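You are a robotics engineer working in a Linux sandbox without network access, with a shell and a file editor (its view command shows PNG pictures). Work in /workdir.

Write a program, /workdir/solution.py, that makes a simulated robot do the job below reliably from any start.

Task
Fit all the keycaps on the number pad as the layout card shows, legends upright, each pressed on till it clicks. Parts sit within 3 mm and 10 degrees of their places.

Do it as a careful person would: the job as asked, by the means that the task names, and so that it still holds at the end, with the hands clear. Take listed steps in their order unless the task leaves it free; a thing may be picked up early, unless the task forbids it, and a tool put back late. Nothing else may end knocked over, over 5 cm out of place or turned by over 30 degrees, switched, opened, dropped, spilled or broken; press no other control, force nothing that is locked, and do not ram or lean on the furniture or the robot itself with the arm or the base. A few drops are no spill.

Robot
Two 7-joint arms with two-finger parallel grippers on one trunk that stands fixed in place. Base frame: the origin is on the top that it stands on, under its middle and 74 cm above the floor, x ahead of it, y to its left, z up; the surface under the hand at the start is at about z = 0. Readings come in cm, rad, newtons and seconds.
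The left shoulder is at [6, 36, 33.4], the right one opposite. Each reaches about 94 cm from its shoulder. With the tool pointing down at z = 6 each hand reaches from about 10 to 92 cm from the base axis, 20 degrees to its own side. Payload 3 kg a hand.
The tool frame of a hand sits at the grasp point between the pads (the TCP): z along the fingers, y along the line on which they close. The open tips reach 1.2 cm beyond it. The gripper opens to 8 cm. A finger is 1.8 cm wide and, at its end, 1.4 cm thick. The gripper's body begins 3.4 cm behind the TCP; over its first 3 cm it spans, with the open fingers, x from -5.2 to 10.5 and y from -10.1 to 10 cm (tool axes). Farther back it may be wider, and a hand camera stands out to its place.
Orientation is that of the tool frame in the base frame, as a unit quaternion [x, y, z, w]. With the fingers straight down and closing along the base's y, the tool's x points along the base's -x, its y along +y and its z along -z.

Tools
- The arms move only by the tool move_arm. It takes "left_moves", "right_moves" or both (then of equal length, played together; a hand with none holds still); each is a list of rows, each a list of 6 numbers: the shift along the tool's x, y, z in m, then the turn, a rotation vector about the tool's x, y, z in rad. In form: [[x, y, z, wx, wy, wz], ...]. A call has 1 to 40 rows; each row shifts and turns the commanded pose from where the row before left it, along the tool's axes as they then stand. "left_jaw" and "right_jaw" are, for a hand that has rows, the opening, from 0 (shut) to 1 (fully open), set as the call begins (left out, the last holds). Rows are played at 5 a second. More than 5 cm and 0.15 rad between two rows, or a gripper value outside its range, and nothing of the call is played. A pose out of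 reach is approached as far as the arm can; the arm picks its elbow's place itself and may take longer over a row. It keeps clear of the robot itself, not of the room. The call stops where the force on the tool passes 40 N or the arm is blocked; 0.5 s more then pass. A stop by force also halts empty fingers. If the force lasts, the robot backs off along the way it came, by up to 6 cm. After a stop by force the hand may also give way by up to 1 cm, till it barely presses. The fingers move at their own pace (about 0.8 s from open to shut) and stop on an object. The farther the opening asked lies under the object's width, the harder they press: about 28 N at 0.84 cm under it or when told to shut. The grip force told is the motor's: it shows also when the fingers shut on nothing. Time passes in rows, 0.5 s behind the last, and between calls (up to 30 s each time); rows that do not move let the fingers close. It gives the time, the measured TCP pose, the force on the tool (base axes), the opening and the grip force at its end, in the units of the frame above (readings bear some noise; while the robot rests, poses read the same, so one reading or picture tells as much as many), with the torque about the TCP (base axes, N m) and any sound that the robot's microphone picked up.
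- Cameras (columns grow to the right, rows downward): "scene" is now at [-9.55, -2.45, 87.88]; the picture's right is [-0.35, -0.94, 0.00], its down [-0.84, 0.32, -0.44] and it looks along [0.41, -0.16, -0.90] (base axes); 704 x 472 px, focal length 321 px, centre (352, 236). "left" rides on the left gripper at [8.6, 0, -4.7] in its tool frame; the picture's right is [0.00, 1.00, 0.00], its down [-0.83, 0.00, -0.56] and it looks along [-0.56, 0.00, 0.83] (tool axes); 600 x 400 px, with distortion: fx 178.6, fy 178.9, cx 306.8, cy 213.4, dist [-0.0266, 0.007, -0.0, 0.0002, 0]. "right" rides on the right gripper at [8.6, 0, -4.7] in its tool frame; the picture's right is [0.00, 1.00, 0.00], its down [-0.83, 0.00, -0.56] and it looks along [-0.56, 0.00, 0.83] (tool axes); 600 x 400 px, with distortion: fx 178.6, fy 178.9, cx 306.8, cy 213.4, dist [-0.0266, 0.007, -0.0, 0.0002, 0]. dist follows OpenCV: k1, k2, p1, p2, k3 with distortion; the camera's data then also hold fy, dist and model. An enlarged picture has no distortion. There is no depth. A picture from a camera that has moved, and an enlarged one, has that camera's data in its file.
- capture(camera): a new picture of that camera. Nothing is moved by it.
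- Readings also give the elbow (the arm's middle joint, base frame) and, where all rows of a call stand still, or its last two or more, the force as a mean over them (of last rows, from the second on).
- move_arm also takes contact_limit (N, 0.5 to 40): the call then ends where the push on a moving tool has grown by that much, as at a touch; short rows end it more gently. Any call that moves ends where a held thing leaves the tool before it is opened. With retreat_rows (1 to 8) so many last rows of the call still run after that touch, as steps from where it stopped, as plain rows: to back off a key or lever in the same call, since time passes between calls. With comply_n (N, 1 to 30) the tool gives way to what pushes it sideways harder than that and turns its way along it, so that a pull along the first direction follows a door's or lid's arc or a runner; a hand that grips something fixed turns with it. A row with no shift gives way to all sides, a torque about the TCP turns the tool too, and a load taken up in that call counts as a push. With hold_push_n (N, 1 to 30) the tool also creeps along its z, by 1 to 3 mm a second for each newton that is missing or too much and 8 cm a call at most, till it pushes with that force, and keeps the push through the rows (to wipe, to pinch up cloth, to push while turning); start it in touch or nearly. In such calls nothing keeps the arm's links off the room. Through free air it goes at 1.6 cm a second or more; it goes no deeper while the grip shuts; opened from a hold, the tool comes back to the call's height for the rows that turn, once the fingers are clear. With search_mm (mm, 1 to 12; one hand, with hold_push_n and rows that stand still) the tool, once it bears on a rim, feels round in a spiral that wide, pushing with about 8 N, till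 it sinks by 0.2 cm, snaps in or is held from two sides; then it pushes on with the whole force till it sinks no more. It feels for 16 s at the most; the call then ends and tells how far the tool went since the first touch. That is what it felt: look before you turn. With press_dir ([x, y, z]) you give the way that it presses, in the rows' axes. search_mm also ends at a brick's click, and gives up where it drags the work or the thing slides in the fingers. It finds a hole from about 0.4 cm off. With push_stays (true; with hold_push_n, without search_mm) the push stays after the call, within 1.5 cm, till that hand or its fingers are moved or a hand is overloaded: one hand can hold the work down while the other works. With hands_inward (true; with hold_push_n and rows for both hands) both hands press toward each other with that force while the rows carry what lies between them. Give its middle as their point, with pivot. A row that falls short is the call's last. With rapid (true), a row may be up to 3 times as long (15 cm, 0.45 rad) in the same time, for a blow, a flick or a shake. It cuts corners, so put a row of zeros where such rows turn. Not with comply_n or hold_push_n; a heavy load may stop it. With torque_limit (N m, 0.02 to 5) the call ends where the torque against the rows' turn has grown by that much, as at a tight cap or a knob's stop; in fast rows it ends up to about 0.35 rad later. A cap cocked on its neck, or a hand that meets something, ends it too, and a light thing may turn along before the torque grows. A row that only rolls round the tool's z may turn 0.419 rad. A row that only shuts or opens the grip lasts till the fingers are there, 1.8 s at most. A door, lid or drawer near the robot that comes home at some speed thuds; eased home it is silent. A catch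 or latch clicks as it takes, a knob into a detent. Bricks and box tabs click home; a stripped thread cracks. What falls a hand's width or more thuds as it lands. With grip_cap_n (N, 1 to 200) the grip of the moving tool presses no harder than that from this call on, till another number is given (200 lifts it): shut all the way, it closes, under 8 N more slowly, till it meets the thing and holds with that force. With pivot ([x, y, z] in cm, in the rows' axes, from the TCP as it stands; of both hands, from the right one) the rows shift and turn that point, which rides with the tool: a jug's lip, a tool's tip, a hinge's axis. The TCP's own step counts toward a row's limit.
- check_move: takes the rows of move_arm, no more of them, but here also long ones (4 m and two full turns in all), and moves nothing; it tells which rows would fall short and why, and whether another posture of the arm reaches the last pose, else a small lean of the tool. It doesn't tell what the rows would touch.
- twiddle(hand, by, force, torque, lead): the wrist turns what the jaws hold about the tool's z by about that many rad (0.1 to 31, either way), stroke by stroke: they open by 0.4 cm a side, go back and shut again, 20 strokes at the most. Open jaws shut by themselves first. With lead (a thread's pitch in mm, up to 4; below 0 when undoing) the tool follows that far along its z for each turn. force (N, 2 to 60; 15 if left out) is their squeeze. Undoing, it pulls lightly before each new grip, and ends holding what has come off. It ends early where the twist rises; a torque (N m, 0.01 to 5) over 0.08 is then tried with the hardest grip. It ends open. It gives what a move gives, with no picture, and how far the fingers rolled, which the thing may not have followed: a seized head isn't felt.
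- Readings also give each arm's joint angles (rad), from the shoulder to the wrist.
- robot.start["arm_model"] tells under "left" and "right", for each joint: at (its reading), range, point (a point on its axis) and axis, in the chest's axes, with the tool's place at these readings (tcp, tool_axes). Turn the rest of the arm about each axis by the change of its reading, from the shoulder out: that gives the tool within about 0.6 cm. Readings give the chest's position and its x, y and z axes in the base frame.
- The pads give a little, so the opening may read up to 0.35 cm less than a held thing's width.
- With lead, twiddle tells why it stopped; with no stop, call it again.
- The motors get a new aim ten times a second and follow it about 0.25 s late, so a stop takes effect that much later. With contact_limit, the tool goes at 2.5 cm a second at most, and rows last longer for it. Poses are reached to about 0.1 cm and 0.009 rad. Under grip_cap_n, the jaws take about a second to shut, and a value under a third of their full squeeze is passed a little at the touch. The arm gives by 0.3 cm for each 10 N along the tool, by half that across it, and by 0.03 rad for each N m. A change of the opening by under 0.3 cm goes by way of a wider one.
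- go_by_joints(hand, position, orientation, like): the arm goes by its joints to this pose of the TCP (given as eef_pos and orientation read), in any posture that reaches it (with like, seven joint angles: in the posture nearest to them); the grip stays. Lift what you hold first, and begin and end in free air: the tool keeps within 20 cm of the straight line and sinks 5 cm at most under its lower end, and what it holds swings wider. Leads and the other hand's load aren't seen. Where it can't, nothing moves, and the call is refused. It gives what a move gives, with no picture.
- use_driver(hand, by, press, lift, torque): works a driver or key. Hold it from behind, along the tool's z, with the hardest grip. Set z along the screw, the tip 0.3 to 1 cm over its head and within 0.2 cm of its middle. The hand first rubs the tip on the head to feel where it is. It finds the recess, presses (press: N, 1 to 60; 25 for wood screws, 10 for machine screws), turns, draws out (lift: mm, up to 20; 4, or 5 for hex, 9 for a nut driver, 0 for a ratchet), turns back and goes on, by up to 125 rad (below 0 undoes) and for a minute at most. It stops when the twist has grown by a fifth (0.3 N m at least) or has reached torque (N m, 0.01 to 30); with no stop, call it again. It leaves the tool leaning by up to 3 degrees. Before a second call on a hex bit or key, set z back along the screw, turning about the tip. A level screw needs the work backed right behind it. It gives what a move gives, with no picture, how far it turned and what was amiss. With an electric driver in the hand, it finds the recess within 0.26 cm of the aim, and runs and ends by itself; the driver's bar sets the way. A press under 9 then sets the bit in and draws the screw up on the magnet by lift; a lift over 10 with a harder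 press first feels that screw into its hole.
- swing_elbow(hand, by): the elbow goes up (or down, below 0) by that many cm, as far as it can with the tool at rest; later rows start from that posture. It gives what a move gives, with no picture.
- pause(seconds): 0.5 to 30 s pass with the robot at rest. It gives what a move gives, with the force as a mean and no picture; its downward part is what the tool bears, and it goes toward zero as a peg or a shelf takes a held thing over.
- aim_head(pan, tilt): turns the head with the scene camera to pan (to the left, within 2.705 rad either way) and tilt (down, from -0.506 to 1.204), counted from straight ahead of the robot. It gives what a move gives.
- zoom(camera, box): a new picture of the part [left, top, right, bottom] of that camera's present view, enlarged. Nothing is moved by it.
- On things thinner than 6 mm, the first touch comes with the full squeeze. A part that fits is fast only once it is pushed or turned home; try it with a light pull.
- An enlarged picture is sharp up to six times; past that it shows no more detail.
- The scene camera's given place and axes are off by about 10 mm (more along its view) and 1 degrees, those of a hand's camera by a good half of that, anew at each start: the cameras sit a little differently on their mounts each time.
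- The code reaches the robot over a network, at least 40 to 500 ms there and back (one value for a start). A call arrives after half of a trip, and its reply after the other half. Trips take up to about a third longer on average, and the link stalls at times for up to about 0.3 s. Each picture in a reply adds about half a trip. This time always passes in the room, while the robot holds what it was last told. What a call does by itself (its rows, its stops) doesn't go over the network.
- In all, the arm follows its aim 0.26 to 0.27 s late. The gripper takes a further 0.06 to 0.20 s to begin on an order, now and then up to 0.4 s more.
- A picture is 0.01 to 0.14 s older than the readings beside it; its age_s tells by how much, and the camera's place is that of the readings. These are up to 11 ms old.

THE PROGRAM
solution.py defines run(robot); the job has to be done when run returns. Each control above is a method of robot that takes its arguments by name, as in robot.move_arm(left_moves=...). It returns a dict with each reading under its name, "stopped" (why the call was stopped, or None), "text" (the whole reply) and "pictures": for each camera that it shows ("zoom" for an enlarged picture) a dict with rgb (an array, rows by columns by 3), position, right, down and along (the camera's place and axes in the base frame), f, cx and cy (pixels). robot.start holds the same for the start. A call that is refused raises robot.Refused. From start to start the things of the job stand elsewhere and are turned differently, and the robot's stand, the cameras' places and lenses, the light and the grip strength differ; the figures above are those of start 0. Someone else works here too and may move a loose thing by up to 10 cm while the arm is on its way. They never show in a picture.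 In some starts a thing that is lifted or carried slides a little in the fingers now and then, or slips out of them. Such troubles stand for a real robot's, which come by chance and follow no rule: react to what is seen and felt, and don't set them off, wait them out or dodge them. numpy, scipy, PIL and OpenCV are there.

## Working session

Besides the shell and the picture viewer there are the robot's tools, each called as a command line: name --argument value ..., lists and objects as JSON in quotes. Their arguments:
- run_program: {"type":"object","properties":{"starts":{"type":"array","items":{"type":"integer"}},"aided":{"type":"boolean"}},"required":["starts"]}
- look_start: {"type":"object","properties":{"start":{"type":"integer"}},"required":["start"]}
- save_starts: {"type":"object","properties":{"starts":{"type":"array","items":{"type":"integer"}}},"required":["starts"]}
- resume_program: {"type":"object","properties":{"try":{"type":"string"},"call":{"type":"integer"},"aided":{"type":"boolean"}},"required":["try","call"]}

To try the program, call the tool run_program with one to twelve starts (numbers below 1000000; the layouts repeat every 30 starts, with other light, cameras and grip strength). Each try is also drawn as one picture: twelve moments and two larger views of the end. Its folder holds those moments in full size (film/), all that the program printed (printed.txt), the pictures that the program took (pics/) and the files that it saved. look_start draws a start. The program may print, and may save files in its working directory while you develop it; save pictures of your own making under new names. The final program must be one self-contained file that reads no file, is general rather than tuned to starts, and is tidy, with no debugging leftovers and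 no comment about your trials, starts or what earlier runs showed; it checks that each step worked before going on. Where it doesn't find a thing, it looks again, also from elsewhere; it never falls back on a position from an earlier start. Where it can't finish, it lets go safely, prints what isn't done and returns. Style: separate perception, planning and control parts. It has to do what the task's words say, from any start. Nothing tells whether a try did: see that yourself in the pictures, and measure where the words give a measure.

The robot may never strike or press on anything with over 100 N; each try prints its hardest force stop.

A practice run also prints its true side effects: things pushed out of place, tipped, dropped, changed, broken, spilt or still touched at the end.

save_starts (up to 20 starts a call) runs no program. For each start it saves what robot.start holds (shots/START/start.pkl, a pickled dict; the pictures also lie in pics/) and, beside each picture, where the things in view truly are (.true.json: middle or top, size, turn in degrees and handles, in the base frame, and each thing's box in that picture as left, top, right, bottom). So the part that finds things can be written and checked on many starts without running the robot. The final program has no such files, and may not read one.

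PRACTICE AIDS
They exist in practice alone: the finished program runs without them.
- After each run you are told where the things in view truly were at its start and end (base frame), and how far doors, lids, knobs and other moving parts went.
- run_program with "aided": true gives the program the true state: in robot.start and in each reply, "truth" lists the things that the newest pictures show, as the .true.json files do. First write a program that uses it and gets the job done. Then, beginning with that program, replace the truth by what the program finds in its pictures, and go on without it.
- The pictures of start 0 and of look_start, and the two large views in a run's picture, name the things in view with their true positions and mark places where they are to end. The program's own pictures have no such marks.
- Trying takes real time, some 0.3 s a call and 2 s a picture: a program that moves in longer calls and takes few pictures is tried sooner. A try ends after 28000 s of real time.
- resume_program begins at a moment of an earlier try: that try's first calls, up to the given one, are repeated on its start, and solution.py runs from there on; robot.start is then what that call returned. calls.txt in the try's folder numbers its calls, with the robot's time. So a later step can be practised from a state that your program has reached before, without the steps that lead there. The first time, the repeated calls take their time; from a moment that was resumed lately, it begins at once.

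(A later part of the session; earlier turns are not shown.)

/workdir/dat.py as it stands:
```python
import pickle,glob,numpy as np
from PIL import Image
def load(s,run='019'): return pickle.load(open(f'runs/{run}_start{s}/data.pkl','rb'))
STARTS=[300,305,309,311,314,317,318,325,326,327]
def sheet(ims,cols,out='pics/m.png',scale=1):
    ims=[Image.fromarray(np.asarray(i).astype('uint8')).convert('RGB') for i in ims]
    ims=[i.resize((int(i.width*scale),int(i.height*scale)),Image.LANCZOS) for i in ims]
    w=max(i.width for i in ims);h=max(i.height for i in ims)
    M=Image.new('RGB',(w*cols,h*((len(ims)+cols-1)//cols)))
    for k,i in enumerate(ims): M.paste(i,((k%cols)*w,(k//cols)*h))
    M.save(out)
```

```bash
cd /workdir; sed -n 1,340p src/p3.py
```

```text
# ======================================================================================
# Control
# ======================================================================================

# An arm's way from over the work to behind the robot: its first joint's angle (rad) and its reach.
STATIONS = [(0.9, 45), (0, 45), (-1.1, 50), (-2.27, 58)]
# The robot's mast and columns hide these from the scene camera.
BLIND_SPOTS = [(9, 0, 0), (18, 38, 0), (18, -38, 0)]
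ATTEMPTS = 12  # for one cap, between two surveys


class Setback(Exception):
    """A step did not work; the job goes on from what can be seen afterwards."""


def zoom_box(view, point, radius):
    height, width = view.rgb.shape[:2]
    half = np.array([1.5, 1]) * radius * view.f / max((point - view.position) @ view.axes[:, 2], 1)
    half = np.minimum(half, [width / 2, height / 2])
    centre = np.clip(view.project(point), half, [width, height] - half)
    return [int(v) for v in np.r_[centre - half, centre + half]]


class Arm:
    """One arm with its gripper and camera."""

    def __init__(self, robot, side):
        self.robot, self.side = robot, side
        self.lens = robot.start['pictures'][side]
        self.camera_error = None
        self.held = None  # the cap between the fingers, in the tool's frame
        self.clicked = False
        self.parked = False
        self.pose = np.zeros(5)
        self.read(robot.start)
        self.resume()

    def read(self, reply):
        self.position = np.array(reply[self.side + '_eef_pos'])
        self.turn = Rotation.from_quat(reply[self.side + '_orientation'])
        self.opening = reply[self.side + '_opening']
        self.clicked |= any('heard' in line and ('snap' in line or 'click' in line)
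                            for line in reply['text'].splitlines())

    def resume(self):
        """Take the measured pose for the commanded one."""
        y = self.turn.apply([0, 1, 0])
        yaw = np.degrees(np.arctan2(-y[0], y[1]))
        z = (spin(-yaw) * self.turn).apply([0, 0, 1])
        self.pose = np.r_[self.position, self.pose[3] + wrap(yaw - self.pose[3]), np.degrees(np.arctan2(-z[0], -z[2]))]
        self.aim = self.position, self.turn

    def at(self, part):
        return self.position + self.turn.apply(part)

    @property
    def cap(self):
        """The held cap in the base frame."""
        return Cap(self.held.key, self.at(self.held.position), self.turn * self.held.turn)

    def in_the_way(self):
        """Points round the fingers, and round the cap that they hold."""
        return np.vstack([self.at(finger_points(self.opening))] + ([self.cap.points] if self.held else []))

    def rows(self, poses, step, sweep):
        """Rows through the poses, each with the commanded pose that it leads to."""
        (position, turn), last, rows = self.aim, self.pose, []
        for pose in poses:
            count = np.ceil(max(np.linalg.norm(pose[:3] - last[:3]) / step, np.linalg.norm(pose[3:] - last[3:]) / sweep))
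            for between in np.linspace(last, pose, int(count) + 1)[1:]:
                shift = np.round(turn.inv().apply(between[:3] - position) / 100, 4)
                twist = np.round((turn.inv() * attitude(*between[3:])).as_rotvec(), 3)
                position, turn = position + 100 * turn.apply(shift), turn * Rotation.from_rotvec(twist)
                rows.append((np.r_[shift, twist].tolist(), (position, turn), between))
            last = pose
        return rows

    def reaches(self, poses):
        """How many of the poses the arm would get to, one after the other."""
        rows = [row for row, _, _ in self.rows(poses, 25, 50)]
        try:
            answer = self.robot.check_move(**{self.side + '_moves': rows})['text'] if rows else ''
        except self.robot.Refused:
            return 0
        if 'fall short' not in answer:
            return len(poses)
        first = int(re.search(r'\d+', answer + ' 0')[0])
        return sum(len(self.rows(poses[:count], 25, 50)) < first for count in range(1, len(poses)))

    def move(self, poses, step=4.5, opening=None, still=0, **options):
        """Play the way through the poses; gives why it was stopped, or None."""
        rows = self.rows(poses, step, 7.5)
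        rows += [([0.0] * 6, *(rows[-1][1:] if rows else (self.aim, self.pose)))] * still
        if opening is not None:
            options[self.side + '_jaw'] = float(opening) / 8
        for first in range(0, len(rows), 40):
            batch = rows[first:first + 40]
            try:
                reply = self.robot.move_arm(**{self.side + '_moves': [row for row, _, _ in batch]}, **options)
            except self.robot.Refused as refusal:
                raise Setback(f'a move was refused: {refusal}') from refusal
            self.read(reply)
            self.aim, self.pose = batch[-1][1:]
            if reply['stopped']:
                if 'contact_limit' not in options or 'measured' in reply['stopped']:
                    self.resume()
                return reply['stopped']
        return None

    def travel(self, poses, step=4.5, **options):
        """Go through free air, and make sure of arriving."""
        for _ in range(3):
            stopped = self.move(poses, step, still=1, **options)
            if stopped:
                raise Setback(f'the {self.side} arm was {stopped}')
            if np.linalg.norm(self.position - self.aim[0]) < 0.5 and (self.turn.inv() * self.aim[1]).magnitude() < 0.03:
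                return
            self.resume()
            poses = poses[-1:]
        raise Setback(f'the {self.side} arm fell short')

    def lower(self, by, force, step=0.1):
        """Go straight down till something pushes back with that force; gives whether it did."""
        stopped = self.move([raised(self.pose, -by)], step, contact_limit=force)
        if stopped:
            self.aim[0][2] = self.pose[2] = self.position[2]
        return bool(stopped)

    def settle(self, part, point, across, down, tries):
        """Creep till a part of the hand is that near to a point; gives whether it is."""
        for left in range(tries, -1, -1):
            error = point - self.at(part)
            if np.hypot(*error[:2]) < across and abs(error[2]) < down:
                return True
            if left and self.move([self.pose + np.r_[0.6 * error, 0, 0]], 0.3):
                raise Setback('the hand was stopped at fine work')
        return False

    def set_fingers(self, opening):
        self.move([], opening=opening, still=3, grip_cap_n=8)

    def rise(self, level, step=4.5):
        """Go straight up to a level, as far as the arm can."""
        if self.pose[2] < level:
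            self.move([raised(self.pose, level - self.pose[2])], step, still=1)
            self.resume()

    def swing(self, stations):
        """Swing the arm by its joints, high over everything, into a natural posture."""
        self.rise(38)
        for angle, reach in stations:
            bearing = -np.degrees(angle) * OUTWARD[self.side]
            pose = np.r_[SHOULDERS[self.side][:2] + spin(bearing).apply([reach, 0, 0])[:2], 40, bearing, 0]
            try:
                self.read(self.robot.go_by_joints(hand=self.side, position=pose[:3].tolist(),
                                                  orientation=attitude(*pose[3:]).as_quat().tolist(),
                                                  like=[angle, -0.1, 0, 2.0, 0, 1.2, 0]))
                self.pose = pose
                self.resume()
            except self.robot.Refused:
                self.travel([np.r_[pose[:3], wrist_yaw(self.side, pose, self.pose[3])[0], 0]])

    def look(self, point, radius):
        """An enlarged picture of what lies within the radius of a point."""
        eye = dict(self.lens, position=self.at(CAMERA), right=self.turn.apply([0, 1, 0]),
                   down=self.turn.apply([-0.83, 0, -0.56]), along=self.turn.apply([-0.56, 0, 0.83]))
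        box = zoom_box(View(eye, self.camera_error), point, radius)
        return View(self.robot.zoom(camera=self.side, box=box)['pictures']['zoom'], self.camera_error)


class Job:
    """The whole job: survey, calibrate, then fit one cap after the other."""

    def __init__(self, robot):
        self.robot = robot
        self.arms = [Arm(robot, side) for side in SHOULDERS]
        self.scene_map = SceneMap()
        self.legends = None
        self.pad = None
        self.tents, self.trays, self.boards = [], [], []
        self.glimpsed = {}  # loose caps as the scene camera has them
        self.measured = {}  # loose caps as a hand's camera has them
        self.seated = set()
        self.areas, self.spots = [], []  # where to look for missing caps: from high up, and closely
        self.tried = {key: [] for key in KEYS}  # the hand poses that have been tried for a cap
        self.attempts = dict.fromkeys(KEYS, 0)
        self.pressed = set()  # caps that have been pressed where they were found

    @property
    def bench(self):
        caps = {key: replace(cap, position=np.r_[self.scene_map(cap.position), cap.position[2]])
                for key, cap in self.glimpsed.items()}
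        trays = [Frame(*self.scene_map([tray.x, tray.y]), tray.yaw) for tray in self.trays]
        boards = [(Frame(*self.scene_map([board.x, board.y]), board.yaw), sides) for board, sides in self.boards]
        return Bench([self.scene_map(foot) for foot in self.tents], trays, boards, self.pad, self.seated,
                     {**caps, **self.measured})

    @property
    def missing(self):
        held = {arm.held.key for arm in self.arms if arm.held}
        return set(KEYS) - self.seated - held - set(self.glimpsed) - set(self.measured)

    def colours(self, keys):
        return {key: self.legends[key].colour for key in keys}

    def forget(self, key):
        self.glimpsed.pop(key, None)
        self.measured.pop(key, None)

    # ---- getting about ---------------------------------------------------------------

    def park(self, arm):
        if not arm.parked:
            arm.swing(STATIONS)
            arm.parked = True

    def enter(self, arm):
        """Bring one arm over the work in a fresh posture, with the other out of its way."""
        for other in self.arms:
            if other is not arm:
                self.park(other)
        stations = STATIONS[-2::-1] if arm.parked else STATIONS[:1]
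        arm.parked = False
        arm.swing(stations)

    def find_route(self, arm, goal, then=()):
        """A way to the goal from which the arm can go on through further poses, or None."""
        for way in routes(self.bench, arm.pose, goal):
            reached = arm.reaches(way + list(then))
            if reached >= len(way):
                return way if reached == len(way) + len(then) else None
        return None

    def go_to_any(self, arm, poses, **options):
        """Go to the first of the poses that there is a way to; gives whether there was one."""
        for pose in poses:
            way = self.find_route(arm, pose)
            if way:
                arm.travel(way, **options)
                return True
        return False

    # ---- looking with the scene camera -----------------------------------------------

    def scene(self, pan=0.0, tilt=1.2):
        self.robot.aim_head(pan=pan, tilt=tilt)
        return View(self.robot.capture(camera='scene')['pictures']['scene'])

    def scene_zoom(self, box):
        return View(self.robot.zoom(camera='scene', box=[int(v) for v in box])['pictures']['zoom'])

    def read_card(self):
        for pan, tilt in ((0, 1.2), (0, 0.9), (0.4, 0.9), (-0.4, 0.9)):
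            wide = self.scene(pan, tilt)
            box = find_chart(wide)
            if box is not None:
                wider = np.array(box) + np.array([-1, 0, 1, 0]) * (box[2] - box[0]) / 3
                self.legends = read_chart(self.scene_zoom(np.clip(wider, 0, wide.rgb.shape[1::-1] * 2)))
                if self.legends:
                    return
        raise Setback('the layout card could not be read')

    def survey(self, pan):
        """Look the work top over with both arms out of the picture; gives the pad as seen."""
        for arm in self.arms:
            self.park(arm)
        wide = self.scene(pan)
        self.tents = find_tents(wide) or self.tents
        tiles = [self.scene_zoom(zoom_box(wide, np.array([x, y, 1.0]), 12))
                 for x in (9, 28, 47) for y in (36, 12, -12, -36)]
        pad = find_pad(tiles, self.colours(self.seated), (5, 48, -35, 35))
        if pad is None or not self.tents:
            raise Setback('the pad and the card were not both seen')
        trays, boards = find_flat_things(wide, pad)
        self.trays, self.boards = max(trays, self.trays, key=len), max(boards, self.boards, key=len)
        self.pad = Pad(*self.scene_map([pad.x, pad.y]), pad.yaw)
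        self.glimpsed, self.measured = find_caps(tiles, self.legends, set(KEYS) - self.seated), {}
        self.areas, self.spots = [], []
        if self.missing:
            known = [pad.points] + [cap.points for cap in self.glimpsed.values()]
            odd = [np.r_[self.scene_map(spot), 0] for tile in tiles
                   for spot in odd_spots(tile, set(self.colours(self.missing).values()), known)]
            odd = sorted(filter(self.bench.open_ground, odd), key=lambda spot: np.linalg.norm(spot - CENTRE))
            self.areas = spread_out([*np.array(BLIND_SPOTS[:1], float), *odd, *np.array(BLIND_SPOTS[1:], float)], 8)
        return pad

    # ---- looking with a hand's camera ------------------------------------------------

    def calibrate(self, arm):
        """Learn how the hand's camera sits, from the pad's stems seen from all round."""
        self.enter(arm)
        sightings = []
        for group in calibration_poses(self.bench, arm.side):
            if self.go_to_any(arm, group, opening=2.2):
                view = arm.look(self.pad.place([0, 0], STEM_LEVEL), 8.5)
                pad = find_pad([view], {}, round_about(self.pad, 6))
                if pad is not None:
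                    self.pad = pad
                    sightings.append((view, see_stems(view, pad, KEYS)))
        if len(sightings) < 4:
            raise Setback(f'the {arm.side} camera saw the pad from too few sides')
        error, pad, misfit = calibrate(sightings, self.pad)
        if misfit > 0.025:
            raise Setback(f'the {arm.side} camera could not be calibrated')
        arm.camera_error, self.pad = error, pad

    def look_over_pad(self, arm):
        """Find the pad anew from above; gives the keys whose stems or seated caps show."""
        centre = self.pad.place([0, 0], STEM_LEVEL)
        for height, radius in ((16, 8), (26, 17)):
            if self.go_to_any(arm, overhead_poses(self.bench, arm.side, centre, height, arm.pose), step=3):
                view = arm.look(centre, radius)
                pad = find_pad([view], self.colours(self.seated), round_about(self.pad, radius - 4))
                if pad is not None:
                    pad, seen = track_pad(view, pad, self.seated, self.legends, arm.in_the_way())
                if pad is not None:
                    self.pad = pad
                    return seen
        raise Setback('the pad was not found')

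    def arm_over(self, point, height):
        """Bring a hand's camera over a point; gives that arm."""
        for arm in sorted(self.arms, key=lambda arm: arm.parked):
            poses = overhead_poses(self.bench, arm.side, point, height, arm.pose)
            if poses and arm.parked:
                self.enter(arm)
            if self.go_to_any(arm, poses):
                return arm
        raise Setback('neither arm gets over the place')

    def scan(self, point):
        """Look an area over for spots where a missing cap may lie."""
        arm, bench = self.arm_over(point, 24), self.bench
        known = [self.pad.points, arm.in_the_way()] + [cap.points for cap in bench.caps.values()]
        spots = odd_spots(arm.look(point, 15), set(self.colours(self.missing).values()), known)
        self.spots += sorted(filter(bench.open_ground, spots), key=lambda spot: np.linalg.norm(spot - point))[:4]
        if np.linalg.norm(self.pad.place([0, 0], 0) - point) < 20:
            self.spots.append(self.pad.place([0, 0], STEM_LEVEL))
```

```bash
cd /workdir; sed -n 341,670p src/p3.py; cat src/devtail.py
```

```text
    def inspect(self, point):
        """Find the missing caps that lie at a spot, from above and then from one side after the other."""
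        reach = 7 if self.bench.over('pad', point) else 2
        arm = self.arm_over(point, 16)
        views = [arm.look(point, reach + 2)]
        upright = [self.on_floor(cap) for cap in find_caps(views, self.legends, self.missing).values()
                   if self.bench.height(cap.points).max() < 1.5]
        self.measured.update({cap.key: cap for cap in upright})
        if upright:
            return
        for bearing in range(0, 360, 90):
            eyes = [spin(bearing + aside).apply([7.5, 0, 15]) for aside in (0, 30, -30)]
            if self.go_to_any(arm, looking_poses(self.bench, arm.side, point, eyes, arm.pose)[:4]):
                views.append(arm.look(point, reach + 2))
        while len(views) > 1 and self.missing:
            stray = self.recognise(views, point, reach)
            if stray is None:
                return
            self.measured[stray.key] = stray

    def recognise(self, views, point, reach):
        """The missing cap that fits the views best, if any does; of like caps, that with the nearest stem."""
        bench, kinds, finds = self.bench, {}, []
        for key in self.missing:
            kinds.setdefault((self.legends[key].colour, *cap_size(key)), []).append(key)
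        for (colour, *_), keys in kinds.items():
            cap, misfit = find_stray(views, keys[0], colour, bench.places_round(point, reach), bench.free)
            if misfit < STRAY_MISFIT:
                key = min(keys, key=lambda key: np.linalg.norm(self.pad.cap(key).middle - cap.middle))
                finds.append((misfit, replace(cap, key=key)))
        return min(finds, key=lambda find: find[0])[1] if finds else None

    def on_floor(self, cap):
        """An upright cap fitted anew, at the level of what it stands on."""
        return fit_cap(replace(cap, position=np.r_[cap.position[:2], self.bench.floor(cap.position)]))[0]

    def sight(self, arm, cap):
        """The exact pose of an upright cap, from close above it."""
        key = cap.key
        found = find_caps([arm.look(cap.middle, 3.5 + cap_size(key).sum() / 2)], self.legends, [key]).get(key)
        if found is None:
            self.forget(key)
            self.areas.insert(0, cap.position)
            raise Setback('the cap is not where it was seen')
        found = self.on_floor(found)
        if key in self.glimpsed:
            self.scene_map.learn(self.glimpsed.pop(key).position, found.position)
        self.measured[key] = found
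        if np.linalg.norm(found.position - cap.position) > 2 or abs(wrap(found.yaw - cap.yaw)) > 10:
            raise Setback('the cap has been moved')
        return found

    # ---- handling a cap --------------------------------------------------------------

    def pick(self, arm, cap, grip, way):
        """Go to the cap, grip it and lift it."""
        self.attempts[cap.key] += 1
        arm.travel(way, opening=grip.opening)
        if cap.sighting:
            cap = self.sight(arm, cap)
        take = grip.pose(arm.side, cap)
        if self.bench.shortfall(take, grip.opening, cap.key) > 0.15:
            raise Setback('there is no room for the fingers')
        point = parts_at(take, grip.part)
        above = cap.points[:, 2].max() + 0.7 - point[2]
        arm.travel([raised(take, above)], 1.0)
        arm.settle(grip.part, point + [0, 0, above], 0.12, 0.3, 3)
        self.forget(cap.key)
        self.spots.insert(0, cap.middle)
        self.pressed.discard(cap.key)
        if arm.lower(arm.at(grip.part)[2] - point[2], 5, 0.2) and arm.at(grip.part)[2] > point[2] + 0.15:
            raise Setback('a finger met something')
        arm.settle(grip.part, point, 0.15, 0.05, 4)
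        arm.set_fingers(0)
        if not grip.holds(arm.opening):
            arm.set_fingers(grip.opening)
            raise Setback('the fingers did not close on the cap as planned')
        self.spots.pop(0)
        inward = arm.turn.inv()
        arm.held = Cap(cap.key, inward.apply(cap.position - arm.position), inward * cap.turn)
        arm.held.position[1] -= arm.held.middle[1]
        arm.travel([carrying_pose(arm.pose, arm.held)], 1.0)

    def release(self, arm):
        """Open the fingers a little, and draw them up clear of the cap."""
        arm.set_fingers(arm.opening + 0.8)
        self.spots.insert(0, arm.cap.middle)
        arm.held = None
        arm.move([raised(arm.pose, 0.7)], 0.2)
        arm.travel([drawn_back(raised(arm.pose, 2), 0)], 1.5)

    def put_down(self, arm):
        """Set the held cap on a free spot."""
        for pose in laying_poses(self.bench, arm.side, arm.held, arm.opening, arm.pose)[:12]:
            way = self.find_route(arm, carrying_pose(pose, arm.held), [pose])
            if way:
                arm.travel(way, 3.0)
                arm.travel([raised(pose, 1.0)], 1.0)
                arm.lower(arm.position[2] - pose[2] + 0.05, 3)
                self.release(arm)
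                return
        raise Setback('there is no place to put the cap down')

    def over_stem(self, arm, grip, level):
        """The hand's pose that holds the cap over its stem, with its base at a level."""
        cap = self.pad.cap(arm.held.key, level)
        return for_arm(arm.side, pose_at(cap.position, cap.yaw + grip.twist, grip.pitch, arm.held.position))

    def hover(self, arm, grip):
        """Bring the held cap over its stem, and make sure of the hold, the pad and the stem."""
        key = arm.held.key
        for _ in range(4):
            if not self.go_to_any(arm, [hover_pose(self.over_stem(arm, grip, RESTING_LEVEL), key)], step=3):
                raise Setback('there is no way to the pad')
            if arm.opening < grip.width - 0.12:
                raise Setback('the cap has slid in the fingers')
            stem = self.pad.place(KEY_XY[key], STEM_LEVEL)
            pad, seen = track_pad(arm.look(stem, 5), self.pad, self.seated, self.legends, arm.in_the_way())
            if pad is None:
                self.look_over_pad(arm)
                continue
            self.pad = pad
            if key not in seen and self.missing:
                self.spots.append(stem)
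                raise Setback('the stem is covered')
            if np.linalg.norm(pad.place(KEY_XY[key], STEM_LEVEL) - stem) < 0.4:
                return
        raise Setback('the pad does not lie still')

    def lay_on_stem(self, arm, grip):
        base, above = arm.held.position, self.pad.cap(arm.held.key, SEATED_TOP + 0.25).position
        # The fingertips may push the seated neighbours down, but not to the end of their travel.
        level = max(RESTING_LEVEL - 0.02, PRESSED_TOP + 0.11 + arm.at(base)[2] - arm.at(PINCH)[2])
        arm.move([self.over_stem(arm, grip, above[2])], 0.7)
        for tries_left in (2, 1, 0):
            arm.settle(base, above, 0.05, 0.2, 6)
            if arm.lower(arm.at(base)[2] - level, 4) and arm.at(base)[2] > level + 0.2:
                self.spots.append(above)
                raise Setback('something lies in the way on the pad')
            if arm.settle(base, np.r_[above[:2], level], 0.07, 0.1, 3) or not tries_left:
                break
            above[2] = level + 0.5
            arm.move([raised(arm.pose, 0.5)], 0.3)
        self.release(arm)

    def press(self, arm, key):
        """From above a cap that lies on its stem, press it home with the shut fingers."""
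        cap = self.pad.cap(key, RESTING_LEVEL)
        if not shows_cap(arm.look(cap.middle, 3.5), cap, self.legends[key]):
            raise Setback('the cap does not lie right on its stem')
        start = cap.place([0, 0, CAP_HEIGHT + 0.4])
        arm.set_fingers(0)
        arm.move([pose_at(start, arm.pose[3], PITCH, PRESS)], 1.0)
        arm.settle(PRESS, start, 0.12, 0.2, 3)
        arm.clicked = False
        for force in (5, 7, 9):
            arm.lower(arm.at(PRESS)[2] - PRESSED_TOP + 0.35, force, 0.06)
            level = arm.at(PRESS)[2]
            if arm.clicked or level > PRESSED_TOP + 0.27:
                break
        arm.move([raised(arm.pose, 0.8)], 0.2)
        arm.travel([drawn_back(raised(arm.pose, 1.5), 0)], 1.5)
        if not arm.clicked and level > PRESSED_TOP + 0.06:
            raise Setback('the cap did not go home')
        self.seated.add(key)
        self.spots.pop(0)

    def let_go(self, arm):
        """Get rid of a held cap: on a free spot, or else gently on what lies below."""
        with suppress(Setback):
            arm.move([carrying_pose(arm.pose, arm.held)], 1.0, still=4)
            if arm.opening > EMPTY:
                self.put_down(arm)
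        if arm.held and arm.opening > EMPTY:
            arm.lower(arm.cap.points[:, 2].min(), 3, 0.3)
        if arm.held:
            self.areas.insert(0, arm.cap.position * [1, 1, 0])
            arm.held = None
            arm.set_fingers(arm.opening + 0.8)

    # ---- the steps; each gives whether the arm had a way to do it --------------------

    def seat(self, arm, cap, grip):
        take, put = grip.pose(arm.side, cap), grip.pose(arm.side, self.pad.cap(cap.key))
        lifted = raised(take, CLEAR_LEVEL)
        onward = next(routes(self.bench, lifted, hover_pose(put, cap.key)), None)
        way = onward and self.find_route(arm, drawn_back(take, SIGHTING), [take, lifted, *onward, raised(put, -0.5)])
        if way:
            self.pick(arm, cap, grip, way)
            self.hover(arm, grip)
            self.lay_on_stem(arm, grip)
            self.press(arm, cap.key)
        return bool(way)

    def fetch(self, arm, cap, grip):
        take = grip.pose(arm.side, cap)
        way = self.find_route(arm, drawn_back(take, SIGHTING), [take, raised(take, CLEAR_LEVEL)])
        if way:
            self.pick(arm, cap, grip, way)
            self.put_down(arm)
            self.enter(arm)
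        return bool(way)

    def finish(self, arm, cap, pose):
        if not self.go_to_any(arm, [pose], opening=2.2):
            return False
        self.pressed.add(cap.key)
        self.forget(cap.key)
        self.spots.insert(0, cap.middle)
        self.press(arm, cap.key)
        return True

    # ---- the order of work -----------------------------------------------------------

    def options(self):
        """What can be done next, the most pressing first: (step, arm, cap, its argument, the hand's pose)."""
        bench = self.bench
        caps = [cap for key, cap in bench.caps.items() if self.attempts[key] < ATTEMPTS]
        on_pad = [cap for cap in caps if bench.height(cap.points, cap.key).max() > 1.5 and not cap.sighting]
        resting = [cap for cap in on_pad if cap.key not in self.pressed
                   and np.linalg.norm(cap.middle - self.pad.cap(cap.key, RESTING_LEVEL).middle) < 0.35]

        def ranked(step, caps, ways):
            options = [(cost + 2.5 * arm.parked, step, arm, cap, way) for cap in caps for arm in self.arms
                       for cost, way in ways(bench, arm.side, cap)]
            return [option[1:] for option in cheapest_first(options)]

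        yield from ranked(self.finish, resting, pressing_poses)
        for cap in on_pad:
            yield from ranked(self.fetch, [cap], fetching_grips)
        yield from ranked(self.seat, [cap for cap in caps if cap.sighting], seating_grips)
        for cap in sorted(caps, key=lambda cap: np.linalg.norm(cap.middle - CENTRE)):
            if cap.key in self.measured:
                yield from ranked(self.fetch, [cap], fetching_grips)

    def untried(self, arm, cap, pose):
        return not any(side == arm.side and (abs(pose - other) < [1, 1, 0.3, 7, 1]).all()
                       for side, other in self.tried[cap.key])

    def step(self):
        """Do the next thing; gives whether there was any."""
        if not self.missing:
            self.areas, self.spots = [], []
        if self.spots or self.areas:
            self.inspect(self.spots.pop(0)) if self.spots else self.scan(self.areas.pop(0))
            return True
        for step, arm, cap, way in self.options():
            pose = way.pose(arm.side, cap) if isinstance(way, Grip) else way
            if self.untried(arm, cap, pose):
                if arm.parked:
                    self.enter(arm)
                    return True
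                self.tried[cap.key].append((arm.side, pose))
                if step(arm, cap, way):
                    return True
        for key in list(self.glimpsed)[:1]:
            self.spots.append(self.bench.caps[key].middle)
            self.forget(key)
        return bool(self.spots)

    def recover(self):
        """After a setback: empty the working hand, and bring its arm into a fresh posture."""
        for arm in self.arms:
            if not arm.parked:
                with suppress(Setback):
                    if arm.held:
                        self.let_go(arm)
                    arm.rise(8, 1.0)
                    self.enter(arm)

    def work(self):
        """Go on step by step, as long as there is anything to do."""
        for _ in range(400):
            try:
                if not self.step():
                    return
            except Setback:
                self.recover()

    def prepare(self):
        for arm in self.arms:
            arm.rise(38)
        for arm in sorted(self.arms, key=lambda arm: -arm.position[1] * OUTWARD[arm.side]):
            arm.swing(STATIONS[1:])
            arm.parked = True
        self.read_card()
        for pan in (0, 0.2, -0.2):
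            with suppress(Setback):
                seen = self.survey(pan).place([0, 0], 0)
                for arm in self.arms:
                    self.calibrate(arm)
                if np.linalg.norm(seen - self.pad.place([0, 0], 0)) < 4:
                    self.scene_map.learn(seen, self.pad.place([0, 0], 0))
                    return
        raise Setback('the hand cameras could not be set against the pad')

    def do(self):
        self.prepare()
        self.work()
        for _ in range(3):
            if len(self.seated) < len(KEYS):
                with suppress(Setback):
                    self.survey(0)
                    self.look_over_pad(self.arm_over(self.pad.place([0, 0], STEM_LEVEL), 16))
                    self.spots.append(self.pad.place([0, 0], STEM_LEVEL))
                self.tried, self.attempts = {key: [] for key in KEYS}, dict.fromkeys(KEYS, 0)
                self.work()
        self.seated &= set(self.look_over_pad(self.arm_over(self.pad.place([0, 0], STEM_LEVEL), 16)))

    def clear_away(self):
        for arm in self.arms:
            with suppress(Setback):
                if arm.held:
                    self.let_go(arm)
                arm.rise(38)


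def run(robot):
    job = Job(robot)
    try:
        job.do()
    except Setback as setback:
        print(f'Stopped because {setback}.')
    job.clear_away()
    left = [f'row {GRID[key][1] + 1}, column {GRID[key][0] + 1}' for key in KEYS if key not in job.seated]
    print('Not done: the caps in ' + '; '.join(left) if left else 'All the caps are fitted.')

# ---- development harness
import time as _time, pickle as _pickle, traceback as _tb, builtins as _b
NAMES=['num lock','slash','star','seven','eight','nine','four','five','six','one','two','three','minus','plus','enter','zero','dot']
_LOG=open('log.txt','w'); _TR={}; _ST={'n':0,'t':0,'pic':0,'chk':0}; _EV=[]
np.set_printoptions(legacy='1.25'); _T0=_time.time()
def print(*a): _b.print(f"[{_ST['n']} p{_ST['pic']} {_ST['t']:.0f}s]",*a,file=_LOG,flush=True)
def _ev(s): _EV.append(s); print('!!',s)
class _Proxy:
    def __init__(s,r): s._r=r; s.start=r.start; s.Refused=r.Refused; s._f=open('replies.txt','w')
    def __getattr__(s,n):
        def f(**k):
            if _time.time()-_T0>3000: raise TimeoutError('dev time cap')
            if n=='go_by_joints' and _ST.get('L',{}).get(k['hand']+'_eef_pos',[0,0,40])[2]<25: _ev('low swing '+str(_ST['L'][k['hand']+'_eef_pos']))
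            try: L=getattr(s._r,n)(**k)
            except s._r.Refused as e: _ev(f'REFUSED {n} {str(e)[:150]}'); raise
            _ST['n']+=1; _ST['t']=L.get('t',_ST['t']); _ST['L']=L if 'left_eef_pos' in L else _ST.get('L',{})
            for t in L.get('truth',[]) if L.get('pictures') else []: _TR[t['name']]=t
            for p in L.get('pictures',{}).values():
                _ST['pic']+=1; q=dict(p); q['rgb']=cv2.imencode('.png',p['rgb'])[1]; q['n']=_ST['n']; q['truth']=L.get('truth')
                _pickle.dump(q,open(f"v{_ST['pic']:03d}.pkl",'wb'))
            s._f.write(f"--- {_ST['n']} {n} {({a:(b if 'moves' not in a else len(b)) for a,b in k.items()})}\n{L['text'][:900]}\n"); s._f.flush()
            if L.get('stopped') and 'as was asked' not in L['stopped']: _ev('STOP '+L['stopped'][:90])
            if 'heard' in L['text'] and 'snap' not in L['text']: _ev('HEARD '+str([l for l in L['text'].splitlines() if 'heard' in l]))
            return L
        return f
def _truth(k): return _TR.get(NAMES[k]+' keycap')
def _wrap(owner,name,after=None,before=None):
    o=getattr(owner,name) if owner else globals()[name]
    def f(*a,**k):
        if before: before(*a)
        r=o(*a,**k)
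        if after: after(r,*a)
        return r
    f.__name__=name
    if owner: setattr(owner,name,f)
    else: globals()[name]=f
def _r(x,n=2): return np.round(np.asarray(x,float),n).tolist()
def _err(c):
    t=_truth(c.key); return t and ('err',_r(c.middle-t['centre']),round(wrap(c.yaw-t['yaw']),1),'tilt',t.get('tilt'))
def _tilt(c): return round(np.degrees(np.arccos(np.clip(c.turn.apply([0,0,1])[2],-1,1))))
def _sb(s,m): Exception.__init__(s,m); _ev('setback: '+m[:100])
Setback.__init__=_sb
for _n in('seat','fetch','finish'):
    _wrap(Job,_n,lambda r,*a:r or print('  refused'),lambda j,arm,c,g,_n=_n:print(_n,arm.side,NAMES[c.key],_r(c.middle,1),round(c.yaw),'tilt',_tilt(c),(g.twist,g.pitch,round(g.width,2),round(g.level,2),_r(g.part[0])) if isinstance(g,Grip) else _r(g)))
_wrap(Job,'sight',lambda c,*a:print('  sight',_r(c.position),round(c.yaw,1),_err(c)))
_wrap(Job,'pick',lambda r,j,arm,*a:print('  held',_r(arm.held.position),'opening',arm.opening))
_wrap(Job,'release',None,lambda j,arm:print('  release',_r(arm.cap.position),'tilt',_tilt(arm.cap),'off',_r(arm.cap.position-j.pad.cap(arm.held.key).position),'opening',arm.opening))
_wrap(Job,'scan',lambda r,j,p:print('  spots',_r(j.spots,1)),lambda j,p:print('scan',_r(p,1),[NAMES[k] for k in j.missing]))
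_wrap(Job,'inspect',lambda r,j,p:print('  still missing',[NAMES[k] for k in j.missing]),lambda j,p:print('inspect',_r(p,1),[NAMES[k] for k in j.missing]))
_wrap(Job,'survey',lambda r,j,p:print('survey',r,len(j.glimpsed),'trays',len(j.trays),'boards',len(j.boards),'tents',_r(j.tents,1),'areas',_r(j.areas,1)))
_wrap(Job,'look_over_pad',lambda r,j,a:print('  pad',j.pad,len(r)))
_wrap(Job,'enter',None,lambda j,a:print('  enter',a.side))
_wrap(None,'calibrate',lambda r,s,p:print('calibrated',len(s),_r(r[0],3),round(r[2],4),r[1]))
_wrap(None,'track_pad',lambda r,v,p,*a:print('  track',r[0] and _r([r[0].x-p.x,r[0].y-p.y,r[0].yaw-p.yaw]),len(r[1])))
def _shown(r,v,c,l):
    s,p=read_legend(v,c,l,margin=12); print('  shows',r,round(s,2),_r(p-c.position),_err(c))
_wrap(None,'shows_cap',_shown)
def _low(r,arm,by,force,*a): print('    lower',force,r,'pinch',_r(arm.at(PINCH)[2]),'F',_ST['L'].get(arm.side+'_wrist_force'),'click' if 'snap' in _ST['L']['text'] else '')
_wrap(Arm,'lower',_low)
def _stray(r,views,key,colour,places,free):
    c,m=r; print('  stray',NAMES[key],len(views),len(places),round(m,3),c and (_r(c.middle),'tilt',_tilt(c),_err(c)))
_wrap(None,'find_stray',_stray)
def _dump(j,views,point,reach):
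    _pickle.dump(dict(pic=_ST['pic'],n=len(views),point=point,reach=reach,err=[np.r_[a.camera_error] for a in j.arms if not a.parked][0],missing=j.missing,seated=j.seated,pad=(j.pad.x,j.pad.y,j.pad.yaw),trays=[(t.x,t.y,t.yaw) for t in j.trays],caps={k:(c.position,c.turn.as_quat()) for k,c in j.bench.caps.items()},truth=dict(_TR)),open(f"rec{_ST['pic']:03d}.pkl",'wb'))
_wrap(Job,'recognise',None,_dump)
_wrap(Job,'read_card',lambda r,j:_pickle.dump([(l.colour,l.face) for l in j.legends],open('legends.pkl','wb')))
_run=run
def run(robot):
    t0=_time.time()
    try: _run(_Proxy(robot))
    except Exception: print(_tb.format_exc()); _b.print(_tb.format_exc()[-600:])
    print('real',round(_time.time()-t0)); _b.print(len(_EV),'events;',''.join(open('log.txt').readlines()[-2:])[-300:])
```

```bash
cd /workdir; cat pl.py; cat sm.py; cat pv.py; cat rp.py; python3 pl.py 030; ls runs | tail -12; ls runs/030_start9 | head -30
```

```text
import sys,re,glob
for d in sorted(glob.glob(f'/workdir/runs/{sys.argv[1]}_start*')):
    L=open(d+'/log.txt').read().splitlines(); good=[];bad=[]
    for i,l in enumerate(L):
        if '] seat ' in l: s=l; tw=re.search(r'tilt \d+ \((\d+),',l).group(1); lows=[]; held=None
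        if ' held ' in l: held=l; lows=[]
        if 'lower 4' in l: lows.append(l)
        if ' release ' in l and 'shows' in L[min(i+1,len(L)-1)]:
            off=eval(re.search(r'off (\[.*?\])',l).group(1)); ok='shows True' in L[i+1]
            (good if ok else bad).append((off[2],'True' in lows[-1]))
            if not ok: print(d[-7:],s.split('] ')[0],' '.join(s.split('] ')[1].split()[1:3]),tw,held.split('held')[1],'|',[x.split('lower 4')[1].strip() for x in lows],off,l[-4:])
    print(d[-7:],'good z',' '.join(f"{z:.2f}{'*'*t}" for z,t in sorted(good)))
import sys,re,glob,collections
for d in sorted(glob.glob(f'/workdir/runs/{sys.argv[1]}_start*')):
    L=open(d+'/log.txt').read().splitlines(); c=collections.Counter()
    for l in L:
        if '!!' in l: c[re.sub(r'stopped in row \d+ \(\w+ hand\): |setback: |\[.*\]|the (left|right) arm was ','',l.split('!! ')[1])[:38]]+=1
    n=lambda w:sum(('] '+w) in l for l in L)
    print(d.split('_')[-1],'seat',n('seat'),'fetch',n('fetch'),'ref',n('  refused'),'insp',n('inspect'),'scan',n('scan'),'surv',n('survey'),'|',L[-2][-60:] if len(L)>1 else '',L[-1].split('] ')[-1]); print('     ',dict(c))
import sys,pickle,cv2,numpy as np
from dat import sheet
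def pic(run,i):
    q=pickle.load(open(f'/workdir/runs/{run}/v{int(i):03d}.pkl','rb')); q['rgb']=cv2.imdecode(q['rgb'],1); return q
if __name__=='__main__':
    run=sys.argv[1]; cols=int(sys.argv[2]); sc=float(sys.argv[3]); ims=[]
    for i in sys.argv[4:]:
        r,i=i.split(':') if ':' in i else (run,i)
        im=pic(r,i)['rgb'].copy(); cv2.putText(im,i,(4,24),0,.8,(255,255,0),2); ims.append(im)
    sheet(ims,cols,scale=sc)
import sys,re
run=sys.argv[1]; T=open(f'/workdir/runs/{run}/replies.txt').read().split('--- ')[1:]
want=set()
for a in sys.argv[2:]:
    lo,_,hi=a.partition('-'); want|=set(range(int(lo),int(hi or lo)+1))
for t in T:
    n=int(t.split()[0])
    if n in want:
        L=t.splitlines(); side='left' if 'left' in L[0] else 'right'
        if 'check_move' in L[0]: print(L[0],' '.join(L[1:])[:230])
        else: print(re.sub("[{}']|_moves|move_arm ",'',L[0])[:70],'|',' '.join(re.sub(side+'_|eef_|wrist_|,','',l) for l in L[1:] if (l.startswith(side+'_') and any(w in l for w in('pos','wrist_force:','opening','gripper'))) or 'heard' in l or 'short' in l)[:230])
_start0 [135 p39 183s right num 0  [-0.87, -0.0, 1.94] opening 1.4 | ['False pinch 3.04 F [-1.3, -0.5, 0.3]'] [0.04, 0.02, 0.17]  1.4
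_start0 good z 0.09 0.10 0.11 0.12 0.13 0.15 0.18 0.18 0.19 0.19 0.20 0.20 0.21 0.25 0.26 0.26 0.29
start14 [129 p35 172s right seven 180  [-0.93, -0.0, 1.9] opening 1.42 | ['False pinch 3.2 F [-0.9, -0.7, 1.3]'] [0.01, -0.02, 0.09] 1.42
start14 good z 0.07 0.11 0.14 0.16 0.16 0.16* 0.17 0.18 0.19 0.19 0.19 0.21 0.22 0.24 0.26 0.29
start17 [341 p65 525s right minus 270  [-0.78, 0.0, 1.9] opening 1.45 | ['False pinch 3.13 F [-0.3, 1.1, 0.1]'] [-0.01, 0.06, 0.21] 1.45
start17 [424 p77 653s right four 270  [-0.91, -0.0, 1.92] opening 1.39 | ['False pinch 3.07 F [0.7, -0.4, 1.5]'] [-0.01, 0.03, 0.08] 1.39
start17 good z 0.10 0.11 0.13 0.14 0.14 0.14 0.15 0.18 0.18 0.20 0.20 0.22 0.23 0.24 0.30
start24 [264 p51 381s right star 90  [-0.95, 0.0, 1.89] opening 1.42 | ['False pinch 3.31 F [-0.5, -0.4, 0.9]', 'False pinch 3.09 F [0.3, 0.9, 0.7]'] [0.03, 0.05, 0.15] 1.42
start24 good z 0.09 0.10 0.11 0.13 0.14 0.15 0.16 0.16 0.16 0.19 0.20 0.20 0.22 0.23 0.25 0.25 0.27
start27 good z 0.07 0.10 0.14* 0.16 0.16 0.17 0.18 0.19 0.19 0.19 0.20 0.22 0.22 0.23 0.24 0.27 0.28
_start9 [133 p40 204s right seven 180  [-0.87, -0.0, 1.87] opening 1.44 | ['False pinch 3.11 F [-0.1, 0.2, 0.4]'] [-0.02, 0.04, 0.19] 1.44
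_start9 [278 p62 450s right num 180  [-0.77, 0.0, 1.99] opening 1.37 | ['False pinch 3.16 F [0.2, -0.6, 0.5]'] [-0.02, -0.05, 0.15] 1.37
_start9 [419 p80 682s right nine 90  [-0.86, 0.0, 1.9] opening 1.41 | ['False pinch 3.19 F [0.6, -0.1, 0.1]'] [-0.0, -0.01, 0.23] 1.41
_start9 good z 0.09 0.10 0.11 0.11 0.14 0.17 0.17 0.18 0.18 0.18 0.19 0.22 0.24
026_start5
026_start9
027_start17
028_start5
028_start9
029_start17
030_start0
030_start14
030_start17
030_start24
030_start27
030_start9
calls.txt
film
film.png
legends.pkl
log.txt
pics
printed.txt
rec048.pkl
rec053.pkl
rec070.pkl
rec088.pkl
rec094.pkl
rec106.pkl
rec148.pkl
rec156.pkl
rec161.pkl
rec166.pkl
rec171.pkl
rec176.pkl
rec181.pkl
rec186.pkl
rec191.pkl
rec196.pkl
rec201.pkl
rec206.pkl
rec211.pkl
rec230.pkl
rec236.pkl
rec242.pkl
rec248.pkl
```

```bash
cd /workdir; python3 sm.py 030
```

```text
start0 seat 25 fetch 7 ref 0 insp 28 scan 0 surv 1 | [1065 p168 1544s] All the caps are fitted. real 1990
      {'the cap does not lie right on its stem': 1, 'the stem is covered': 3, 'something lies in the way on the pad': 4}
start14 seat 20 fetch 82 ref 76 insp 15 scan 4 surv 4 | [1007 p163 1470s] Not done: the caps in row 1, column 2 real 1800
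      {'the cap does not lie right on its stem': 1, 'there is no place to put the cap down': 2, 'the cap is not where it was seen': 1, 'STOP the held thing left the tool; the': 2, 'the held thing left the tool; the comm': 2, 'low swing ': 1, 'the left arm fell short': 1}
start17 seat 19 fetch 43 ref 37 insp 17 scan 3 surv 4 | [891 p171 1360s] Not done: the caps in row 1, column 1 real 1647
      {'the cap is not where it was seen': 1, 'the cap does not lie right on its stem': 2, 'the fingers did not close on the cap a': 1, 'STOP the held thing left the tool; the': 2, 'the held thing left the tool; the comm': 2, 'the left arm fell short': 1, 'low swing ': 1}
start24 seat 18 fetch 10 ref 3 insp 12 scan 1 surv 1 | [728 p111 1150s] All the caps are fitted. real 1473
      {'the cap does not lie right on its stem': 1, 'there is no room for the fingers': 1, 'the cap is not where it was seen': 1}
start27 seat 18 fetch 4 ref 0 insp 8 scan 1 surv 1 | [653 p95 1013s] All the caps are fitted. real 1263
      {'STOP the held thing left the tool; the': 1, 'the held thing left the tool; the comm': 1}
start9 seat 24 fetch 64 ref 38 insp 44 scan 6 surv 2 |  real 3000
      {'there is no room for the fingers': 2, 'the cap does not lie right on its stem': 3, 'there is no place to put the cap down': 2, 'the right arm fell short': 1, 'the fingers did not close on the cap a': 10, 'the cap is not where it was seen': 1, 'STOP the held thing left the tool; the': 7, 'low swing ': 2, 'the held thing left the tool; the comm': 2}
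```

```bash
cd /workdir; python3 rp.py 030_start0 120-140; echo; python3 rp.py 030_start14 116-134; echo; python3 rp.py 030_start9 122-138
```

```text
120 check_move {'right_moves': 4} every row is in reach
121 right: 26 | pos: [16.62 -4.54 7.58] force: [0.3 -0.8 -0.2] opening: 1.39 gripper_force: 7.1
122 zoom camera: right, box: [205, 186, 396, 313] | 
123 right: 3 | pos: [16.38 -4.54 5.73] force: [-1.2 0.0 0.4] opening: 1.39 gripper_force: 7.7
124 right: 1 | pos: [16.4 -4.66 5.71] force: [-0.9 -0.2 0.2] opening: 1.39 gripper_force: 7.2
125 right: 13, contact_limit: 4 | pos: [16.39 -4.73 4.49] force: [-3.1 -0.8 2.0] opening: 1.39 gripper_force: 7.5
126 right: 3, grip_cap_n: 8, right_jaw: 0.27375 | pos: [16.51 -4.64 4.45] force: [0.3 0.0 -0.4] opening: 2.21 gripper_force: 0.1
127 right: 4 | pos: [16.5 -4.66 5.2] force: [0.6 -0.2 -0.1] opening: 2.21 gripper_force: 0.1
128 right: 3 | pos: [16.33 -4.67 7.16] force: [0.7 0.0 -0.1] opening: 2.21 gripper_force: 0.1
129 zoom camera: right, box: [230, 214, 373, 309] | 
130 right: 3, grip_cap_n: 8, right_jaw: 0.0 | pos: [16.34 -4.67 7.16] force: [-0.8 0.3 -0.1] opening: 0.0 gripper_force: 20.4
131 right: 2 | pos: [16.17 -4.52 5.33] force: [0.3 -0.3 -0.1] opening: 0.0 gripper_force: 20.4
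132 right: 1 | pos: [16.15 -4.64 5.34] force: [0.3 0.0 -0.5] opening: 0.0 gripper_force: 20.2
133 right: 22, contact_limit: 5 | pos: [16.28 -4.69 4.48] force: [0.3 0.9 0.6] opening: 0.0 gripper_force: 20.0 heard: snap
134 right: 4 | pos: [16.27 -4.79 5.14] force: [-0.4 -0.5 0.3] opening: 0.0 gripper_force: 19.8
135 right: 2 | pos: [16.19 -4.72 6.68] force: [0.7 -1.0 -0.1] opening: 0.0 gripper_force: 19.7
136 check_move {'right_moves': 9} every row is in reach
137 right: 24, right_jaw: 0.275 | pos: [34.38 -8.19 6.46] force: [0.4 -0.8 0.2] opening: 2.18 gripper_force: 0.1
138 zoom camera: right, box: [236, 193, 369, 282] | 
139 right: 5 | pos: [35.45 -8.27 3.04] force: [0.5 0.8 0.4] opening: 2.18 gripper_force: 0.2
140 right: 1 | pos: [35.46 -8.38 3.16] force: [1.1 0.6 -0.6] opening: 2.18 gripper_force: 0.1

116 right: 10 | pos: [25.6 9.24 7.59] force: [0.1 0.9 -0.8] opening: 1.45 gripper_force: 7.1
117 zoom camera: right, box: [194, 186, 416, 333] | 
118 right: 3 | pos: [25.59 8.91 5.73] force: [-0.1 0.2 -0.8] opening: 1.45 gripper_force: 6.5
119 right: 13, contact_limit: 4 | pos: [25.54 9.0 4.54] force: [0.1 -2.8 0.6] opening: 1.45 gripper_force: 6.6
120 right: 1 | pos: [25.61 9.0 4.46] force: [-0.9 0.1 0.6] opening: 1.45 gripper_force: 6.6
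121 right: 3, grip_cap_n: 8, right_jaw: 0.28125 | pos: [25.61 8.99 4.48] force: [0.2 0.2 0.9] opening: 2.23 gripper_force: 0.0
122 right: 4 | pos: [25.58 8.91 5.16] force: [-0.7 0.4 -0.4] opening: 2.22 gripper_force: 0.0
123 right: 3 | pos: [25.61 8.82 7.1] force: [0.8 -0.5 -0.6] opening: 2.22 gripper_force: 0.0
124 zoom camera: right, box: [220, 220, 389, 332] | 
125 right: 3, grip_cap_n: 8, right_jaw: 0.0 | pos: [25.61 8.83 7.08] force: [-0.4 -0.3 0.0] opening: 0.0 gripper_force: 12.4
126 right: 2 | pos: [25.53 8.87 5.36] force: [-0.3 -0.2 -0.2] opening: 0.0 gripper_force: 11.8
127 right: 22, contact_limit: 5 | pos: [25.52 8.84 4.54] force: [0.2 0.0 1.2] opening: 0.0 gripper_force: 11.9 heard: snap
128 right: 4 | pos: [25.42 8.78 5.39] force: [-0.3 0.2 0.1] opening: 0.0 gripper_force: 11.8
129 right: 2 | pos: [25.41 8.83 6.89] force: [-0.2 0.6 0.1] opening: 0.0 gripper_force: 12.1
130 check_move {'right_moves': 7} every row is in reach
131 right: 13, right_jaw: 0.275 | pos: [35.72 -13.55 6.39] force: [0.1 0.3 1.6] opening: 2.21 gripper_force: 0.1
132 zoom camera: right, box: [228, 192, 384, 296] | 
133 right: 5 | pos: [34.23 -13.62 3.4] force: [-0.4 0.3 -0.2] opening: 2.21 gripper_force: 0.0
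134 right: 1 | pos: [34.32 -13.51 3.52] force: [0.0 0.0 0.2] opening: 2.21 gripper_force: 0.2

122 zoom camera: right, box: [213, 185, 405, 314] | 
123 right: 3 | pos: [31.52 4.51 5.73] force: [0.8 0.0 0.5] opening: 1.37 gripper_force: 6.6
124 right: 13, contact_limit: 4 | pos: [31.51 4.54 4.54] force: [-0.7 -0.9 -0.5] opening: 1.37 gripper_force: 6.6
125 right: 3, grip_cap_n: 8, right_jaw: 0.27125 | pos: [31.51 4.54 4.54] force: [-0.4 -0.4 0.3] opening: 2.21 gripper_force: 0.0
126 right: 4 | pos: [31.53 4.54 5.18] force: [0.0 -0.3 -0.4] opening: 2.21 gripper_force: 0.0
127 right: 3 | pos: [31.62 4.54 7.23] force: [-0.9 0.6 0.1] opening: 2.21 gripper_force: 0.0
128 zoom camera: right, box: [237, 213, 381, 309] | 
129 right: 3, grip_cap_n: 8, right_jaw: 0.0 | pos: [31.61 4.54 7.21] force: [0.1 -0.3 -0.6] opening: 0.0 gripper_force: 13.5
130 right: 2 | pos: [31.73 4.53 5.26] force: [0.1 0.9 0.7] opening: 0.0 gripper_force: 14.2
131 right: 20, contact_limit: 5 | pos: [31.66 4.52 4.42] force: [-0.2 0.1 1.0] opening: 0.0 gripper_force: 14.0 heard: snap
132 right: 4 | pos: [31.71 4.52 5.21] force: [0.8 0.7 0.3] opening: 0.0 gripper_force: 13.3
133 right: 2 | pos: [31.78 4.53 6.69] force: [-0.8 0.3 -0.1] opening: 0.0 gripper_force: 13.7
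134 check_move {'right_moves': 9} every row is in reach
135 right: 24, right_jaw: 0.275 | pos: [35.71 -18.04 6.64] force: [-0.2 0.7 -1.0] opening: 2.22 gripper_force: 0.0
136 zoom camera: right, box: [242, 190, 375, 279] | 
137 right: 5 | pos: [34.17 -18.3 3.59] force: [0.5 -0.4 0.3] opening: 2.22 gripper_force: 0.0
138 right: 1 | pos: [34.13 -18.35 3.6] force: [-0.2 -0.2 -1.0] opening: 2.22 gripper_force: 0.1
```

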